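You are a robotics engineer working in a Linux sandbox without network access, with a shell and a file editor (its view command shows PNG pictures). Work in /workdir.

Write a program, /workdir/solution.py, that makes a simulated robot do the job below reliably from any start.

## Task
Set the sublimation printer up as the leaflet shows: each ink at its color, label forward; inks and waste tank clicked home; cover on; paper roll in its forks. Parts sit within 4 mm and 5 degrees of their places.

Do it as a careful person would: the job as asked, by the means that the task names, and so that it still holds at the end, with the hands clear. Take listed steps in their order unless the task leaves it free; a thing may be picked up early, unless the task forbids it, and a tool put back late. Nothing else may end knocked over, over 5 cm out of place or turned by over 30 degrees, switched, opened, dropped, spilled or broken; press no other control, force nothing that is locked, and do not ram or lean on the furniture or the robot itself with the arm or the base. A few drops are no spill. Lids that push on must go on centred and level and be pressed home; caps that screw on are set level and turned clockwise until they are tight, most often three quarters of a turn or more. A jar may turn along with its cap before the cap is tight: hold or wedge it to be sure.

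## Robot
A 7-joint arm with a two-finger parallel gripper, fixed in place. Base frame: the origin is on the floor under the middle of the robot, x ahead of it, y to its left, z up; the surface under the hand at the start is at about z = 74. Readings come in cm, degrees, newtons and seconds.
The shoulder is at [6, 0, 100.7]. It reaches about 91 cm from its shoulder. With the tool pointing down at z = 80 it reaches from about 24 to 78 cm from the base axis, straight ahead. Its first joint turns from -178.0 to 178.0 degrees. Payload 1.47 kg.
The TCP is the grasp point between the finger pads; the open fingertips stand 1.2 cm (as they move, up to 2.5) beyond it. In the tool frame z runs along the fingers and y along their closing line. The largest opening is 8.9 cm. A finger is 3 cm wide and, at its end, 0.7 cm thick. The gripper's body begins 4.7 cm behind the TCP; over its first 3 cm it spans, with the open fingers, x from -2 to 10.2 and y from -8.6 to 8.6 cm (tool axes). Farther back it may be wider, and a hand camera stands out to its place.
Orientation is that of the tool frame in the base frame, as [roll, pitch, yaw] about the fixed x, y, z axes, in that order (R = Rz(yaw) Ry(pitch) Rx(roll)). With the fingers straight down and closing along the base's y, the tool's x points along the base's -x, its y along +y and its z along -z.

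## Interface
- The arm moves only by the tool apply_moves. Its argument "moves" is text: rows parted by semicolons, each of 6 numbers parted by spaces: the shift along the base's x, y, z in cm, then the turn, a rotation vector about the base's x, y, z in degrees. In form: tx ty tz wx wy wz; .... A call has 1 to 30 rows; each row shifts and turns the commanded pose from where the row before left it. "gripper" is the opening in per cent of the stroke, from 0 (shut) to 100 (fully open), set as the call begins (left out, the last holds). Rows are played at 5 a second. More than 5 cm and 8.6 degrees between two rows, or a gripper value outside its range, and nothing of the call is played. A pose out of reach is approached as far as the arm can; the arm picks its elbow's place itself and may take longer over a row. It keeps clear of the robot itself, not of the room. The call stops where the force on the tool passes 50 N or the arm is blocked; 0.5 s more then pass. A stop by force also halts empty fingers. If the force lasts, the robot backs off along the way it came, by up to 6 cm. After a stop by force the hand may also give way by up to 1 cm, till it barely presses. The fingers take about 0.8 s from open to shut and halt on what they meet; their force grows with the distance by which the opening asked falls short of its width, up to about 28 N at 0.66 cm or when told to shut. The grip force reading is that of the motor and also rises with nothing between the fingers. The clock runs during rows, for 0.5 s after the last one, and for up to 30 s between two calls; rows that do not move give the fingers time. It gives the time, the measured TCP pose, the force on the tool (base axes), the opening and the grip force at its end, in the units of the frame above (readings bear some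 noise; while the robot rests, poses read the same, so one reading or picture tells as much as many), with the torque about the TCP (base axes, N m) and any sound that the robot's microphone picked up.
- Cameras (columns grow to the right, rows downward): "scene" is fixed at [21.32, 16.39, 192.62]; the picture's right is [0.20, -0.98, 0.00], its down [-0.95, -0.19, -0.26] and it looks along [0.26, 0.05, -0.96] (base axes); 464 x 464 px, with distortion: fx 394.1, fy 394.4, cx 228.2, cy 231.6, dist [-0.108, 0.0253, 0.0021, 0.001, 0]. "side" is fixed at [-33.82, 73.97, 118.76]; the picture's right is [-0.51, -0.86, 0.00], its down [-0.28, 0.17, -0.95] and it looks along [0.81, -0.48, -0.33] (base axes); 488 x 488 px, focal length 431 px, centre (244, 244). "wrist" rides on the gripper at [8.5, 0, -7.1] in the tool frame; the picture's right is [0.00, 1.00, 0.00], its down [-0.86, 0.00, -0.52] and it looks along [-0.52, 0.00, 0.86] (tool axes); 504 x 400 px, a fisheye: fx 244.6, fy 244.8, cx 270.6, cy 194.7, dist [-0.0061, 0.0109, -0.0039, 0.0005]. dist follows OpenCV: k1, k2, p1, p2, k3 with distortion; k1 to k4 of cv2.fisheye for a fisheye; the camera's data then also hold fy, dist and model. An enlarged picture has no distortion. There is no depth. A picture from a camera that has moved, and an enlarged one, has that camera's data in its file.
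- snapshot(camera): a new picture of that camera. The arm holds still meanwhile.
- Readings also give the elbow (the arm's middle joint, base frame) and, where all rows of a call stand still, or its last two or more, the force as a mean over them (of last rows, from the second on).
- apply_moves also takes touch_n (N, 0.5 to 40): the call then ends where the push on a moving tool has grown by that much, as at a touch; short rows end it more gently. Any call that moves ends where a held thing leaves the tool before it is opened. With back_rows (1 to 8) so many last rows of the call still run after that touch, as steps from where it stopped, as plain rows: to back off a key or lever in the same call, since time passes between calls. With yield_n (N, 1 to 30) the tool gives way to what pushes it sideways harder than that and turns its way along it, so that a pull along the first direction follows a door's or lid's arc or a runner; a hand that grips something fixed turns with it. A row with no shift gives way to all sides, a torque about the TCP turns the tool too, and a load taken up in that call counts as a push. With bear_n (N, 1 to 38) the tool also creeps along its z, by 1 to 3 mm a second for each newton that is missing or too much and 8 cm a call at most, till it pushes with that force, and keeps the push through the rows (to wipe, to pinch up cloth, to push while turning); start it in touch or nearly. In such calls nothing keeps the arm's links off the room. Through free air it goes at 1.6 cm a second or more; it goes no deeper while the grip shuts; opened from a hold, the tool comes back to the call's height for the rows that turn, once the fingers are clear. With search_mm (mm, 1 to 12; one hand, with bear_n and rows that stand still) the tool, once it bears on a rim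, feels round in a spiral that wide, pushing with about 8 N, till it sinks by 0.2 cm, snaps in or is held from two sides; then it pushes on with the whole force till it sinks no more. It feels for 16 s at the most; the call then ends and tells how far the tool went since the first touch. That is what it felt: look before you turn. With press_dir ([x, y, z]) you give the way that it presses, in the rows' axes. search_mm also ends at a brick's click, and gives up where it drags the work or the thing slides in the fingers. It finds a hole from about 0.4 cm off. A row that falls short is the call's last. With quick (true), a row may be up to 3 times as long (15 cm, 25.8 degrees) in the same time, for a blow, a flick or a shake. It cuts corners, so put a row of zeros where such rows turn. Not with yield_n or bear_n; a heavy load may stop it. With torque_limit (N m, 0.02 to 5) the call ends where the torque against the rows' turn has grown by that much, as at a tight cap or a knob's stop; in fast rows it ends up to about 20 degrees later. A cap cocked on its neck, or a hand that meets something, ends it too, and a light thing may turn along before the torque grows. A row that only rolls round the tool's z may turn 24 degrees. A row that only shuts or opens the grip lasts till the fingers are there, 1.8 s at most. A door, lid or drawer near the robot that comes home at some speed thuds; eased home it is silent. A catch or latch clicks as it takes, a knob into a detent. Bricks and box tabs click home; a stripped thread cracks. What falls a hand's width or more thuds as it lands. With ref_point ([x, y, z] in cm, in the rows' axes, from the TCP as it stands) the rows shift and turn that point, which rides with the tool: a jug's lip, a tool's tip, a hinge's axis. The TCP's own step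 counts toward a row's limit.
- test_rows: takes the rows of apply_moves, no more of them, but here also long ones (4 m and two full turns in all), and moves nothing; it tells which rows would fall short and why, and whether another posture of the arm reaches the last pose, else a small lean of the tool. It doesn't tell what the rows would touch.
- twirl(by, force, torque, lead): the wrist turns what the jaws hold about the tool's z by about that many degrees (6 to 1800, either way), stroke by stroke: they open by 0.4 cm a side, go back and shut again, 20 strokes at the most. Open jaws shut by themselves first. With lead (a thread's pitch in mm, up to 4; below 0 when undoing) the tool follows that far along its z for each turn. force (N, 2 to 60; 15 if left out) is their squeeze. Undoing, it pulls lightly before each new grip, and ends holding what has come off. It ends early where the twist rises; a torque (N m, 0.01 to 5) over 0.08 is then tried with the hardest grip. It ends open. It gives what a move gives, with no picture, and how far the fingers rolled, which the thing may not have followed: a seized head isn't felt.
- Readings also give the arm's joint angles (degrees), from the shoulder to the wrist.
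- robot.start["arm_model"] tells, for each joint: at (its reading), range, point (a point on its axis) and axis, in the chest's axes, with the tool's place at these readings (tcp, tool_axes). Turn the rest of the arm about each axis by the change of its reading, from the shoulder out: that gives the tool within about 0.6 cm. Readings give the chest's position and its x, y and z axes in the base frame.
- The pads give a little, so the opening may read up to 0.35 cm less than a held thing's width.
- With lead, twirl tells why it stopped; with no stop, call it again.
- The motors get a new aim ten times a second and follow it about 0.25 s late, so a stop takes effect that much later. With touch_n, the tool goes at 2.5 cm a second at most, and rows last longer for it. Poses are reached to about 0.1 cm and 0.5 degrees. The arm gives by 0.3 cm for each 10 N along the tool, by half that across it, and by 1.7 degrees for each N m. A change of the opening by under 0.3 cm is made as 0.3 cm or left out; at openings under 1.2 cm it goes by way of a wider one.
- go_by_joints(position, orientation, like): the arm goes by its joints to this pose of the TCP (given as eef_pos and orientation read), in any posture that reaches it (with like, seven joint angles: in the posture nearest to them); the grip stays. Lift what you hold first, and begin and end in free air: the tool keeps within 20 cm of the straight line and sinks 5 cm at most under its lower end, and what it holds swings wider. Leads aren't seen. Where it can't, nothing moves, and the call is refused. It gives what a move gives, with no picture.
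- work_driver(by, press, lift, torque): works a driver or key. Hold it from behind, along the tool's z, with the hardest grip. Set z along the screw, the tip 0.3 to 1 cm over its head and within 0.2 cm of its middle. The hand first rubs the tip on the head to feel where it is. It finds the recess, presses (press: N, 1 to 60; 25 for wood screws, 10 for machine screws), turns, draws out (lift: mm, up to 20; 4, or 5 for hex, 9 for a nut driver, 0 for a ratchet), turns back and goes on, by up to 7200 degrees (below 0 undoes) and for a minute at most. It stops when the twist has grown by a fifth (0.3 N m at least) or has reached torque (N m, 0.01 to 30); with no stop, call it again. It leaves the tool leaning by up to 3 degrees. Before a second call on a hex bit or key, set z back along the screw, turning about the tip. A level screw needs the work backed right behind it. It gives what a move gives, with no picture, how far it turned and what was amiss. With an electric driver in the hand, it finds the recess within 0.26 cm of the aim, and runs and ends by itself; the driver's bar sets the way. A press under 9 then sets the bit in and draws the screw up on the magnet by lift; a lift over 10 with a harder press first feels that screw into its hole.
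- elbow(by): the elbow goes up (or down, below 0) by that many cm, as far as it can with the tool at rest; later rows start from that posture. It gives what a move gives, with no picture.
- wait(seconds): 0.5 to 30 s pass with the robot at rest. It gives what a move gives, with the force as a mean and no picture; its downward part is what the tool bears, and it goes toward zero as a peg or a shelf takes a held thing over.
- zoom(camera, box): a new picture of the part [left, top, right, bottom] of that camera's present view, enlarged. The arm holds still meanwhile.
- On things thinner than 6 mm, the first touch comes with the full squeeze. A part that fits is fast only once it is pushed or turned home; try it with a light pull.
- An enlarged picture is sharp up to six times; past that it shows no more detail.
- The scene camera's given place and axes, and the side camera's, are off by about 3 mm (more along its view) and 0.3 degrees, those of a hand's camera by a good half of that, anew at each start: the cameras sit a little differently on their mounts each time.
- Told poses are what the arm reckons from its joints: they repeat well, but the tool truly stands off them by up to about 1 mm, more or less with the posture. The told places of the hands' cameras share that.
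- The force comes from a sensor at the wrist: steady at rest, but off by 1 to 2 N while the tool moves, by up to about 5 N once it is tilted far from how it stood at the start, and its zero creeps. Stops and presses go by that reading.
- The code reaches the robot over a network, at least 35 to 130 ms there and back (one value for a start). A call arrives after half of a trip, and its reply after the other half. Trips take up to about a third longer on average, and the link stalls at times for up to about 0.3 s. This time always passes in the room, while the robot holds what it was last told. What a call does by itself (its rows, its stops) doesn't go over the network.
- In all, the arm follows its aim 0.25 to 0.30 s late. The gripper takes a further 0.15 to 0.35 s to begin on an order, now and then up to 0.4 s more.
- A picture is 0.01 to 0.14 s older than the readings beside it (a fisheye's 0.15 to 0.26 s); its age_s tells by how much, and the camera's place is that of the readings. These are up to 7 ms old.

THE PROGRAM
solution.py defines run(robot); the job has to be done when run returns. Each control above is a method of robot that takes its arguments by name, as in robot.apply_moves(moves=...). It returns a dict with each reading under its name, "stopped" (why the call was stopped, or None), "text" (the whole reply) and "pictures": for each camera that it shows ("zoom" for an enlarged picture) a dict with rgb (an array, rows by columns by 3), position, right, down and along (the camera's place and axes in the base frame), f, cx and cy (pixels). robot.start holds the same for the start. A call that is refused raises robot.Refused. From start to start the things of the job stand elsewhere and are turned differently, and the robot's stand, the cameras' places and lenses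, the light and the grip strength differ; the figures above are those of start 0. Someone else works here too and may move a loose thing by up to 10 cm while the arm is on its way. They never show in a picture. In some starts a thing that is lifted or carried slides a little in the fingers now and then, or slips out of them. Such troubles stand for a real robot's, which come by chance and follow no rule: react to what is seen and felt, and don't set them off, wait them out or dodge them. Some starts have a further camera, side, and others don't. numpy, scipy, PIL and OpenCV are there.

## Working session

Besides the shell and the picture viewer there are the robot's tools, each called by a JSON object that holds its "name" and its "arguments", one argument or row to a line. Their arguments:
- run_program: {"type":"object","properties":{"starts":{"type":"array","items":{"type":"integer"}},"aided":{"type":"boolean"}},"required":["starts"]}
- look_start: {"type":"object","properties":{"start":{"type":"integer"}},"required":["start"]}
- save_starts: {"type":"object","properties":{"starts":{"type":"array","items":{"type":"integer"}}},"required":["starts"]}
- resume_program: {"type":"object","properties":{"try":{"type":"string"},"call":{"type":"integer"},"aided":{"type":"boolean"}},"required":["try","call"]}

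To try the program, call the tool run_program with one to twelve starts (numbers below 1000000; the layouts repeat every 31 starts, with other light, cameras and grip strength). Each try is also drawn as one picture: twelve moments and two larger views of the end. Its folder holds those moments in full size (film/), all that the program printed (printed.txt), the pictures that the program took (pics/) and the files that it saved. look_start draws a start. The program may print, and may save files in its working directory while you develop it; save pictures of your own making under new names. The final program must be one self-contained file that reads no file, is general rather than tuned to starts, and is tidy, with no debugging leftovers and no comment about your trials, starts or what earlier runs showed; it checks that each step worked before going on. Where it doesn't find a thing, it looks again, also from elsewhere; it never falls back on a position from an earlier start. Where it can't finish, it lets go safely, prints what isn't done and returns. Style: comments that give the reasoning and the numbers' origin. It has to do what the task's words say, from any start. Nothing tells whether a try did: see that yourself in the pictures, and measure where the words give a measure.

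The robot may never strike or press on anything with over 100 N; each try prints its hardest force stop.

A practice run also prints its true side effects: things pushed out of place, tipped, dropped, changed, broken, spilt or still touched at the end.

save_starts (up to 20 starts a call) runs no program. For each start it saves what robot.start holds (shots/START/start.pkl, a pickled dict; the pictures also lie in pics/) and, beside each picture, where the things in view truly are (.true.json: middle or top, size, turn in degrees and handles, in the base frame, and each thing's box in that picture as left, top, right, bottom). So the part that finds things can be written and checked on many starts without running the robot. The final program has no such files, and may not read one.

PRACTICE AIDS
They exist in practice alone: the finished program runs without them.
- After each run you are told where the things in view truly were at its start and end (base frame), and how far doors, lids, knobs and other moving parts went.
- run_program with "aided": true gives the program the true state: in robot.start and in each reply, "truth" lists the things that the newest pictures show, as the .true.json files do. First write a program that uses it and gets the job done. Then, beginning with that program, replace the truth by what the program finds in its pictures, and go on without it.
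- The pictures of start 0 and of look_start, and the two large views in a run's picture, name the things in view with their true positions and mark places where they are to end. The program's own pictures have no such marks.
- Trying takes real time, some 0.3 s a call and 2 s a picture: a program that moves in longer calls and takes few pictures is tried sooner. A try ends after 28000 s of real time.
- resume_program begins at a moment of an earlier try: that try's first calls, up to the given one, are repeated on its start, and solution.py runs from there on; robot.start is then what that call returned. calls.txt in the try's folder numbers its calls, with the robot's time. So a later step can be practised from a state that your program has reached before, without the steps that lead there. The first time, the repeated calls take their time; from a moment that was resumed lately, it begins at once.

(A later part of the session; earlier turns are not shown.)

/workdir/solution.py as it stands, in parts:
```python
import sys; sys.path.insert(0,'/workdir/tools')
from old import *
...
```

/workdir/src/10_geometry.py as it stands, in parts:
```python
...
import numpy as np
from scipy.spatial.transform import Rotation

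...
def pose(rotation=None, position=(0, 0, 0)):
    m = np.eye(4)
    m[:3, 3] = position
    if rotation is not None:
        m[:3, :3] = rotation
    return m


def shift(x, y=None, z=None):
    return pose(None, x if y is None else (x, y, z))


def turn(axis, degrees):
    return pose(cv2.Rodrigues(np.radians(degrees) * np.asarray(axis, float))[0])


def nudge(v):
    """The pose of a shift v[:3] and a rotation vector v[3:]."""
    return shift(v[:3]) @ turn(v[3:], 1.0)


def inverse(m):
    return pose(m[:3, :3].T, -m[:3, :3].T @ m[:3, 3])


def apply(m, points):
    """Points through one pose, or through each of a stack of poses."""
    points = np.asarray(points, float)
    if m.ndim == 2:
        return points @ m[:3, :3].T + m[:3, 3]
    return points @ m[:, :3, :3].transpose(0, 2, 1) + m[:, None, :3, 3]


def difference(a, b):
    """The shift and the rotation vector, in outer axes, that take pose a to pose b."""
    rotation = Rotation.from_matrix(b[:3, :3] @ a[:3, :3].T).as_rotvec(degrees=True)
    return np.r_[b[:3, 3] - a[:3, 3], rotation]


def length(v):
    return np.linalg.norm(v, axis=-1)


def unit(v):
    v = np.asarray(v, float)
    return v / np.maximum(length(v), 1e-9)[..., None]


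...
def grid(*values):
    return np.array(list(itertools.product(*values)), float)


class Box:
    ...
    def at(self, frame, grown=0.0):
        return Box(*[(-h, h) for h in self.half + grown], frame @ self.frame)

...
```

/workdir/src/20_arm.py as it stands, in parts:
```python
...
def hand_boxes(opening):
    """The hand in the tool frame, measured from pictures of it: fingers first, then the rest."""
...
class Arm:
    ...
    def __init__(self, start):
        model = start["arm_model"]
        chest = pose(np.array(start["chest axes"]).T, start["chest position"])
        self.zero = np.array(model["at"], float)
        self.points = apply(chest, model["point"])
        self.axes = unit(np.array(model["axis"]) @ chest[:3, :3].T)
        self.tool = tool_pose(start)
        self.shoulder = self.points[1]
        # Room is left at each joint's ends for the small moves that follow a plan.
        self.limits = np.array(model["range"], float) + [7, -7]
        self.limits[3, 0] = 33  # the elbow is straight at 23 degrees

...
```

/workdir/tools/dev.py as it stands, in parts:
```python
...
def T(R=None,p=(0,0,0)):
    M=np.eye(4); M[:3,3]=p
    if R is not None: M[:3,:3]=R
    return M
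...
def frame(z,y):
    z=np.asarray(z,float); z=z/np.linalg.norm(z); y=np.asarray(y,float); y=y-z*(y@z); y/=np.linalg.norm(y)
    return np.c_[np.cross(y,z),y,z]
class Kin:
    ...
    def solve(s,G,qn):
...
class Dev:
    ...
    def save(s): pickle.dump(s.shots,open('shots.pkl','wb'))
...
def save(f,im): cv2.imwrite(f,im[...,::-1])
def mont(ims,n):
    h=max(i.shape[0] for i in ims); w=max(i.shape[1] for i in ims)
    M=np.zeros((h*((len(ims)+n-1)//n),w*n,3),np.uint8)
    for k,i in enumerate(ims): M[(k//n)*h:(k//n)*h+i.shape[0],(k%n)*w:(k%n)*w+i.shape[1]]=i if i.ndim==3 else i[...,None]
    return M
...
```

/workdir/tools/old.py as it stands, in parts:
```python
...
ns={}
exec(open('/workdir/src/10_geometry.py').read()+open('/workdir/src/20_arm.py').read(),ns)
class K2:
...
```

View /tmp/a.png

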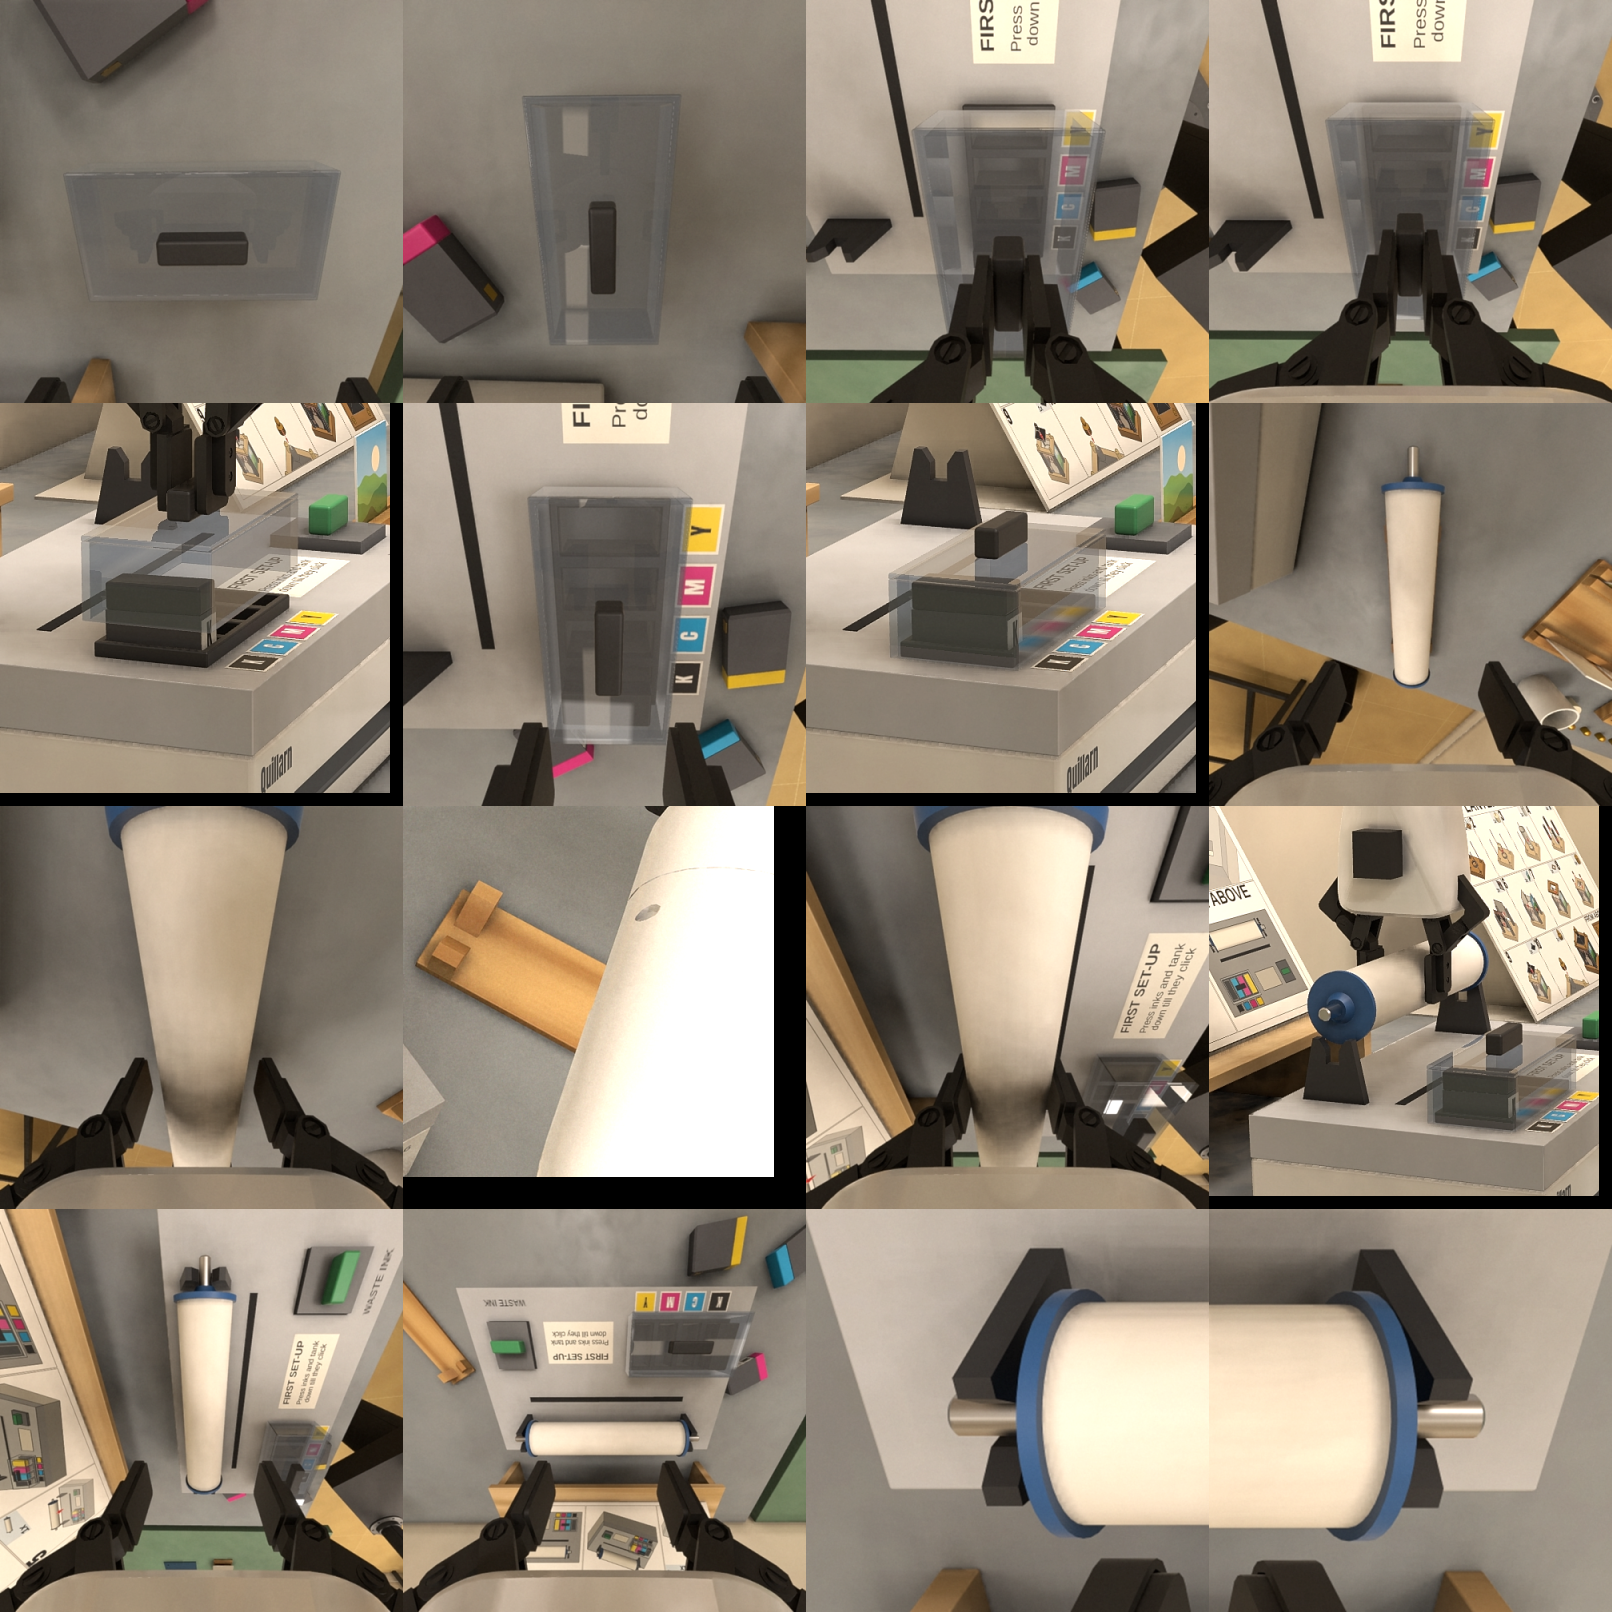

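```bash
cd /workdir; sed -i 's/^from scipy.spatial.transform import Rotation/from scipy.spatial import ConvexHull\nfrom scipy.spatial.transform import Rotation/' src/10_geometry.py
cat > src/30_shapes.py <<'E'
# ----------------------------------------------------------------------------
# Shapes as the cameras see them.
# ----------------------------------------------------------------------------


class Solid:
    """A convex body: the hull of some corners, swollen by a rounding radius."""

    def __init__(self, corners, rounding=0.0, clear=False, buried=False):
        self.corners = np.array(corners, float)
        self.rounding = rounding
        self.clear = clear  # hides nothing
        self.buried = buried  # its lowest face lies on another solid
        self.planes = np.unique(ConvexHull(self.corners).equations.round(5) + 0.0, axis=0)

    def edges(self):
        """Rows of: both ends, the normals of both faces, the rounding, and whether it shows as a crease."""
        on = np.abs(self.corners @ self.planes[:, :3].T + self.planes[:, 3]) < 1e-3
        for i, j in zip(*np.nonzero(np.triu(on.T.astype(int) @ on >= 2, 1))):
            ends = self.corners[on[:, i] & on[:, j]][:2]
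            a, b = self.planes[i, :3], self.planes[j, :3]
            if not (self.buried and min(a[2], b[2]) < -0.99):
                yield ends[0], ends[1], a, b, self.rounding, a @ b < 0.8 and not (self.rounding or self.clear)

    def hides(self, eye, points):
        """Whether the body, but for a thin skin, stands between the eye and each point."""
        height = self.planes[:, :3] @ eye + self.planes[:, 3] - 0.5 * self.rounding + 0.03
        rate = (points - eye) @ self.planes[:, :3].T
        cross = -height / np.where(np.abs(rate) < 1e-9, 1e-9, rate)
        enter = np.where(rate < 0, cross, 0).max(axis=1)
        return enter < np.minimum(np.where(rate < 0, 1, cross).min(axis=1), 1)


def block(x, y, z0, z1, rounding=0.0, chamfer=0.0, **kind):
    """A solid of half widths x and y, from height z0 to z1, its foot chamfered."""
    x, y, z1 = x - rounding, y - rounding, z1 - rounding
    corners = grid((-x, x), (-y, y), (z0 + chamfer, z1))
    if chamfer:
        corners = np.vstack([corners, grid((chamfer - x, x - chamfer), (chamfer - y, y - chamfer), [z0])])
    return Solid(corners, rounding, **kind)


def drum(x0, x1, radius):
    """A cylinder along x."""
    angles = np.arange(28) * 2 * np.pi / 28
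    return Solid([(x, radius * np.cos(a), radius * np.sin(a)) for x in (x0, x1) for a in angles])


def outline(x0, x1, y0, y1, z, sides=(0, 1, 2, 3)):
    """The edges of a level rectangle (front, right, back, left), as rows like a solid's."""
    corners = np.array([(x0, y0, z), (x1, y0, z), (x1, y1, z), (x0, y1, z), (x0, y0, z)], float)
    return [(corners[i], corners[i + 1], Z, Z, 0.0, True) for i in sides]


class Shape:
    """Points along a thing's edges, and spots where its mark colour must and must not show."""

    def __init__(self, solids, marked, plain, lines=(), spacing=0.45):
        self.solids = [solid for solid in solids if not solid.clear]
        self.marked, self.plain = np.array(marked, float), np.array(plain, float)
        rows = []
        for a, b, *faces in [edge for solid in solids for edge in solid.edges()] + list(lines):
            count = int(np.clip(length(b - a) / spacing + 0.3, 0, 22))
            rows += [(a + (b - a) * (k + 0.75) / (count + 0.5), unit(b - a), *faces) for k in range(count)]
        self.points, self.along, self.face_a, self.face_b, self.rounding, self.crease = map(np.array, zip(*rows))

    def seen_from(self, eye):
        """The edge points that show from an eye in the shape's own frame, and their directions."""
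        sight = unit(eye - self.points)
        a, b = (self.face_a * sight).sum(axis=1), (self.face_b * sight).sum(axis=1)
        # A crease counts only if both faces show well; else it merges with the outline next to it.
        shows = (a * b < 0) | (self.crease & (np.minimum(a, b) > 0.12))
        outward = unit(np.cross(self.along, sight))
        outward *= np.sign((outward * (self.face_a + self.face_b)).sum(axis=1))[:, None]
        points, along = (self.points + outward * self.rounding[:, None])[shows], self.along[shows]
        for solid in self.solids:
            free = ~solid.hides(eye, points)
            points, along = points[free], along[free]
        return points, along


E
cat > src/40_vision.py <<'E'
# ----------------------------------------------------------------------------
# Pictures, and fitting shapes to them.
# ----------------------------------------------------------------------------


def camera_pose(picture):
    axes = np.c_[picture["right"], picture["down"], picture["along"]]
    return pose(Rotation.from_matrix(axes).as_matrix(), picture["position"])


def lookup(image, pixels):
    """The image's values at pixel positions (..., 2), interpolated; a pixel's middle is at .5."""
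    flat = pixels.reshape(-1, 2).astype(np.float32) - 0.5
    count = len(flat)
    flat = np.resize(flat, (count // 1024 + 1, 1024, 2))  # remap takes no very long rows
    values = cv2.remap(image, flat, None, cv2.INTER_LINEAR, borderMode=cv2.BORDER_REPLICATE)
    return values.reshape(-1, *image.shape[2:])[:count].reshape(pixels.shape[:-1] + image.shape[2:])


class View:
    """An enlarged (so undistorted) picture, its camera's pose, and the boxes known to block the sight."""

    HUES = {"yellow": 48, "green": 135, "cyan": 198, "blue": 212, "magenta": 333}

    def __init__(self, picture, camera, blinds=()):
        self.camera, self.eye, self.blinds = camera, camera[:3, 3], list(blinds)
        self.focal, self.centre = picture["f"], np.array([picture["cx"], picture["cy"]])
        rgb = cv2.GaussianBlur(np.asarray(picture["rgb"], np.float32), (0, 0), 0.8)
        self.size = np.array(rgb.shape[1::-1])
        # Most of any view is grey bench and grey printer, which gives the camera's colour cast.
        tint = (rgb / (rgb.mean(axis=2, keepdims=True) + 1))[::4, ::4].reshape(-1, 3)
        grey = np.ptp(tint, axis=1)
        self.rgb = rgb / np.median(tint[grey <= np.percentile(grey, 50)], axis=0).clip(0.5)
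        # In logarithms an edge has the same step in light and in shade.
        self.log = np.log(self.rgb + 20)
        self.cache = {}

    def pixels(self, local):
        """Pixel positions of points given in the camera's frame."""
        return self.centre + self.focal * local[..., :2] / np.maximum(local[..., 2:], 0.1)

    def sees(self, points, margin=4):
        """Which points (base frame) are in the picture and not behind a known blind."""
        local = apply(inverse(self.camera), points)
        pixels = self.pixels(local)
        free = (local[..., 2] > 2) & (pixels > margin).all(axis=-1) & (pixels < self.size - margin).all(axis=-1)
        for box in self.blinds:
            if free.any():
                free[free] = ~box.hides(self.eye, points[free])
        return free

    def values(self, image, points):
        return lookup(image, self.pixels(apply(inverse(self.camera), points)))

    def mark(self, colour):
        """A map that is higher by about 1 where the colour shows than on the greys around it."""
        if colour not in self.cache:
            if colour == "black":
                image = -self.log.max(axis=2) / 0.35
            elif colour == "white":
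                image = self.log.min(axis=2) / 0.45
            else:
                hue = cv2.cvtColor(self.rgb.astype(np.float32), cv2.COLOR_RGB2HSV)[..., 0]
                off = np.abs((hue - self.HUES[colour] + 180) % 360 - 180)
                vivid = np.ptp(self.rgb, axis=2) / (self.rgb.max(axis=2) + 15)
                floor = 0.42 if colour == "yellow" else 0.2  # wood is yellowish, but duller
                image = np.clip((vivid - floor) / 0.2, 0, 1) * np.clip((26 - off) / 12, 0, 1)
            self.cache[colour] = image.astype(np.float32)
        return self.cache[colour]

    def edge_maps(self, slack):
        """For 8 directions, how surely (0 to 1) an edge runs that way within slack pixels."""
        if "edges" not in self.cache:
            dx, dy = (cv2.Sobel(self.log, cv2.CV_32F, *order, scale=0.125) for order in ((1, 0), (0, 1)))
            xx, yy, xy = (cv2.GaussianBlur(m.mean(axis=2), (0, 0), 1.0) for m in (dx * dx, dy * dy, dx * dy))
            strength = np.hypot(xx - yy, 2 * xy) ** 0.5
            grain = np.median(strength) + 3e-4
            sure = 1 - np.exp(-np.maximum(strength / grain - 1.6, 0) / 3)
            across = np.arctan2(2 * xy, xx - yy) / 2
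            self.cache["edges"] = [(sure * np.sin(across - k * np.pi / 8) ** 16).astype(np.float32) for k in range(8)]
        if slack not in self.cache:
            disc = cv2.getStructuringElement(cv2.MORPH_ELLIPSE, (2 * slack + 1,) * 2)
            self.cache[slack] = np.stack([cv2.GaussianBlur(cv2.dilate(m, disc), (0, 0), 0.3 + slack / 2)
                                          for m in self.cache["edges"]], axis=2)
        return self.cache[slack]

    def rate(self, shape, colour, poses, slack):
        """Edge and colour scores (0 to 1) and the share in sight, for like poses of a shape.

        The poses must lie close together: the middle one decides which edges show.
        """
        middle = poses[len(poses) // 2]
        eye = apply(inverse(middle), self.eye)
        points, along = shape.seen_from(eye)
        free = self.sees(apply(middle, points))
        if free.sum() < 8:
            return np.zeros(len(poses)), np.zeros(len(poses)), 0.0
        points, along = points[free], along[free]
        local = inverse(self.camera) @ poses
        pixels = self.pixels(apply(local, points))
        way = self.pixels(apply(local, points + 0.01 * along)) - pixels
        way = np.round(np.arctan2(way[..., 1], way[..., 0]) * 8 / np.pi).astype(int) % 8
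        maps = self.edge_maps(int(np.clip(round(slack * self.focal / length(eye)), 1, 12)))
        column, row = np.clip(pixels, 0, self.size - 1).astype(int).transpose(2, 0, 1)
        edges = maps[row, column, way].mean(axis=1)
        levels = []
        for spots in (shape.marked, shape.plain):
            spots = spots[self.sees(apply(middle, spots))]
            if not len(spots):
                return edges, np.zeros(len(poses)), free.mean()
            levels.append(lookup(self.mark(colour), self.pixels(apply(local, spots))))
        colours = np.clip(levels[0] - levels[1].mean(axis=1, keepdims=True), 0, 1).mean(axis=1)
        return edges, colours, free.mean()

    def trace(self, shape, local, reach):
        """Find the edges near those of a shape posed in the camera's frame, within reach cm.

        Gives the shape's points, the pixels where their edges lie, the edges' normals and
        weights that turn a miss in pixels into one in standard deviations.
        """
        points, along = shape.seen_from(inverse(local)[:3, 3])
        free = self.sees(apply(self.camera @ local, points), margin=6)
        points, along = points[free], along[free]
        if not len(points):
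            return points, np.zeros((0, 2)), np.zeros((0, 2)), np.zeros(0)
        seen = apply(local, points)
        pixels = self.pixels(seen)
        way = unit(self.pixels(apply(local, points + 0.01 * along)) - pixels)
        normal = way[:, ::-1] * [-1, 1]
        scale = self.focal / seen[:, 2]
        span = np.maximum(reach * scale, 1.5)
        steps = np.arange(-np.ceil(min(span.max() * 1.5, 30)) - 2, np.ceil(min(span.max() * 1.5, 30)) + 2.1, 0.5)
        strip = (pixels[:, None, None] + steps[:, None, None] * normal[:, None, None]
                 + np.arange(-3, 4, 1.5)[:, None] * way[:, None, None])
        profile = lookup(self.log, strip).mean(axis=2)
        slope = length(profile[:, 4:] - profile[:, :-4])
        steps = steps[3:-3]
        before, top, after = slope[:, :-2], slope[:, 1:-1], slope[:, 2:]
        # A step of 6 % over two pixels is a clear edge; grain alone gives under 2 %.
        merit = (top >= before) * (top > after) * np.sqrt(top) * (1 - np.exp(-(top / 0.05) ** 2))
        merit = merit * np.exp(-(steps / span[:, None]) ** 2)
        rows, best = np.arange(len(points)), merit.argmax(axis=1)
        before, top, after = before[rows, best], top[rows, best], after[rows, best]
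        offset = steps[best] + 0.25 * np.clip((before - after) / np.minimum(before - 2 * top + after, -1e-9), -1, 1)
        clear = (merit[rows, best] > 0) * (1 - np.exp(-(top / 0.05) ** 2))
        return points, pixels + offset[:, None] * normal, normal, clear / np.hypot(0.4, 0.025 * scale)


def fit(shape, views, place, spread, reaches=(0.3, 0.2, 0.12, 0.08)):
    """Adjust some unknowns till the shape's edges lie on those in the views.

    place(v, view) gives the shape's pose in that view's camera frame for the unknowns v, which
    are expected to be zero give or take spread. Returns v and the share of edge points that match.
    """
    v, share = np.zeros(len(spread)), 0.0
    for reach in reaches:
        traces = [view.trace(shape, place(v, view), reach) for view in views]
        if sum(len(trace[0]) for trace in traces) < 10:
            return v, 0.0

        def misses(u):
            return np.concatenate([((view.pixels(apply(place(u, view), points)) - found) * normal).sum(axis=1) * weight
                                   for view, (points, found, normal, weight) in zip(views, traces)])

        miss = misses(v)
        jac = np.stack([(misses(v + 1e-3 * e) - miss) / 1e-3 for e in np.eye(len(v))], axis=1)
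        prior, step = 1 / np.square(spread), np.zeros(len(v))
        for _ in range(6):
            # Neighbours on one edge err alike, so five points count as one; outliers count little.
            weight = 0.2 / (1 + ((miss + jac @ step) / (reach / 0.06)) ** 2) ** 2
            step = -np.linalg.solve(jac.T @ (weight[:, None] * jac) + np.diag(prior), jac.T @ (weight * miss) + prior * v)
        v = v + step
        clear = np.concatenate([trace[3] > 0.3 * trace[3].max(initial=0) for trace in traces])
        share = float(np.mean(clear & (np.abs(miss + jac @ step) < 2.0)))
    return v, share


def refit(shape, views, guess, spread, pivot=None, **options):
    """Fit a shape's pose; the spread is that of shifts along and turns about the pivot frame's axes."""
    pivot = shift(guess[:3, 3]) if pivot is None else pivot
    rest = inverse(pivot) @ guess
    v, share = fit(shape, views, lambda u, view: inverse(view.camera) @ pivot @ nudge(u) @ rest, spread, **options)
    return pivot @ nudge(v) @ rest, share


E
cat > /tmp/v.py <<'E'
import sys; sys.path.insert(0,'/workdir/tools')
import pickle
from dev import mont,save
from scipy.optimize import least_squares
exec(''.join(open('/workdir/src/'+f).read() for f in ('10_geometry.py','20_arm.py','30_shapes.py','40_vision.py')))
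HE=nudge([0.229,-0.06,-0.182,0.128,0.027,0.115])
def mk(p,hand=True):
    c=p['tool']@HE@inverse(p['tool'])@camera_pose(p)
    v=View(p,c,[b.at(p['tool'],.15) for b in hand_boxes(p['width'])]); v.raw=p['rgb']; return v
A,B,C=[pickle.load(open(f'runs/00{k}_start1/shots.pkl','rb')) for k in (7,8,9)]
def over(v,sh,P):
    im=np.clip(v.raw*1.4,0,255).astype(np.uint8); pts,_=sh.seen_from(apply(inverse(P),v.eye)); pts=apply(P,pts); pts=pts[v.sees(pts)]
    for u in v.pixels(apply(inverse(v.camera),pts)): cv2.circle(im,tuple(np.round((u-.5)*16).astype(int)),14,(0,255,0),-1,cv2.LINE_AA,4)
    return im
def dims(make,g,items,spread=(.3,.3,.08,.2,.2,2)):
    K=list(g); x=np.array(list(g.values()),float); x0=x.copy(); Ps=[i[1] for i in items]
    for it,reach in enumerate((.3,.25,.2,.15,.1,.08,.06)):
        sh=make(**dict(zip(K,x)))
        Ps=[refit(sh,i[0],i[1],spread)[0] for i in items]
        tr=[]
        for (vs,_),P in zip(items,Ps):
            for v in vs:
                L=inverse(v.camera)@P; pts,f,n,w=v.trace(sh,L,reach); tr.append((v,L,pts,f,n,w))
        def edge_move(pts,sh2):
            d=length(pts[:,None]-sh.points[None]); k=d.argmin(1); return pts+(sh2.points-sh.points)[k]
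        def res(sh2): return np.concatenate([((v.pixels(apply(L,edge_move(p,sh2)))-f)*n).sum(1)*w for v,L,p,f,n,w in tr])
        r=res(sh); J=[]
        for e in np.eye(len(x)):
            s2=make(**dict(zip(K,x+e*2e-3)))
            if len(s2.points)!=len(sh.points) or np.abs(s2.points-sh.points).max()>.05: s2=make(**dict(zip(K,x-e*2e-3))); J.append(-(res(s2)-r)/2e-3 if len(s2.points)==len(sh.points) and np.abs(s2.points-sh.points).max()<.05 else 0*r)
            else: J.append((res(s2)-r)/2e-3)
        J=np.array(J).T; x=x+least_squares(lambda d:np.r_[r+J@d,d*20],0*x,loss='cauchy',f_scale=reach/.06).x
    print({k:round(float(a),2) for k,a in zip(K,x)},[refit(sh,i[0],i[1],spread)[1] for i in items],[difference(i[1],P).round(2) for i,P in zip(items,Ps)])
    return [over(v,sh,P) for (vs,_),P in zip(items,Ps) for v in vs]
ims=[]
def cart(t,w,j,ch,ct,cw,top): return Shape([block(t,w,0,j,chamfer=ch),block(ct,cw,j,top,.12,buried=True)],[[0,0,0]],[[0,0,0]])
dn=turn(Z,-28)[:3,0]; K=pose(np.c_[Z,np.cross(-dn,Z),-dn],[23.1,41.7,75.1])@shift(0,0,-3.5)
ims+=dims(cart,dict(t=1.1,w=2.5,j=5.7,ch=.25,ct=1.1,cw=2.5,top=7.),[([mk(A[0]),mk(A[1]),mk(B[0]),mk(B[1])],K)])[:3]
def tank(x,y,h,ch,hx,hy,top): return Shape([block(x,y,0,h,chamfer=ch),block(hx,hy,h,top,.2,buried=True)],[[0,0,0]],[[0,0,0]])
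Pr=shift(54.66,20.72,74)@turn(Z,-45)
ims+=dims(tank,dict(x=2.5,y=2.8,h=4.,ch=.3,hx=1.8,hy=.7,top=5.8),[([mk(A[3]),mk(B[9])],shift(54,-3.3,74)@turn(Z,-88)),([mk(B[12])],Pr@shift(12.53,-5.22,7.5))])[:2]
def cover(x,y,h,hx,hy,top): return Shape([block(x,y,0,h,clear=True),block(hx,hy,h,top,.2,buried=True)],[[0,0,0]],[[0,0,0]])
ims+=dims(cover,dict(x=6.5,y=3.4,h=4.4,hx=2.1,hy=.65,top=5.9),[([mk(A[2]),mk(C[0]),mk(C[1]),mk(C[2])],shift(40.6,50.4,74)@turn(Z,137))])[:3]
def roll(r,l,R,L,a,e): return Shape([drum(-l,l,r),drum(l,L,R),drum(-L,-l,R),drum(L+.8,e,a),drum(-e,-L-.8,a)],[[0,0,0]],[[0,0,0]],spacing=.6)
ims+=dims(roll,dict(r=2.5,l=10.8,R=2.8,L=11.1,a=.45,e=13.8),[([mk(C[i]) for i in (14,15,16)],Pr@shift(0,7.2,14.2)),([mk(A[4]),mk(C[8])],shift(72.8,-7.6,77.7)@turn(Z,72))])[:4]
save('/tmp/a.png',mont(ims,4))
E
python3 /tmp/v.py
```

```text
{'t': 1.18, 'w': 2.51, 'j': 5.6, 'ch': 0.25, 'ct': 1.12, 'cw': 2.49, 'top': 7.0} [0.8875379939209727] [array([-0.01,  0.04, -0.14, -0.1 , -0.18, -0.03])]
{'x': 2.49, 'y': 2.8, 'h': 4.02, 'ch': 0.2, 'hx': 1.74, 'hy': 0.7, 'top': 5.85} [0.9444444444444444, 0.7340425531914894] [array([ 0.04, -0.04, -0.04,  0.07, -0.05, -0.14]), array([ 0.05, -0.09, -0.02, -0.05,  0.  ,  0.08])]
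{'x': 6.53, 'y': 3.34, 'h': 4.12, 'hx': 2.16, 'hy': 0.66, 'top': 5.83} [0.6456876456876457] [array([-0.  , -0.06,  0.03,  0.14, -0.21,  0.52])]
{'r': 2.49, 'l': 10.79, 'R': 2.68, 'L': 11.25, 'a': 0.22, 'e': 13.8} [0.75, 0.7354085603112841] [array([-0.16,  0.06, -0.09, -0.01, -0.01,  0.02]), array([-0.02, -0.04,  0.03, -0.01, -0.  , -0.38])]
```

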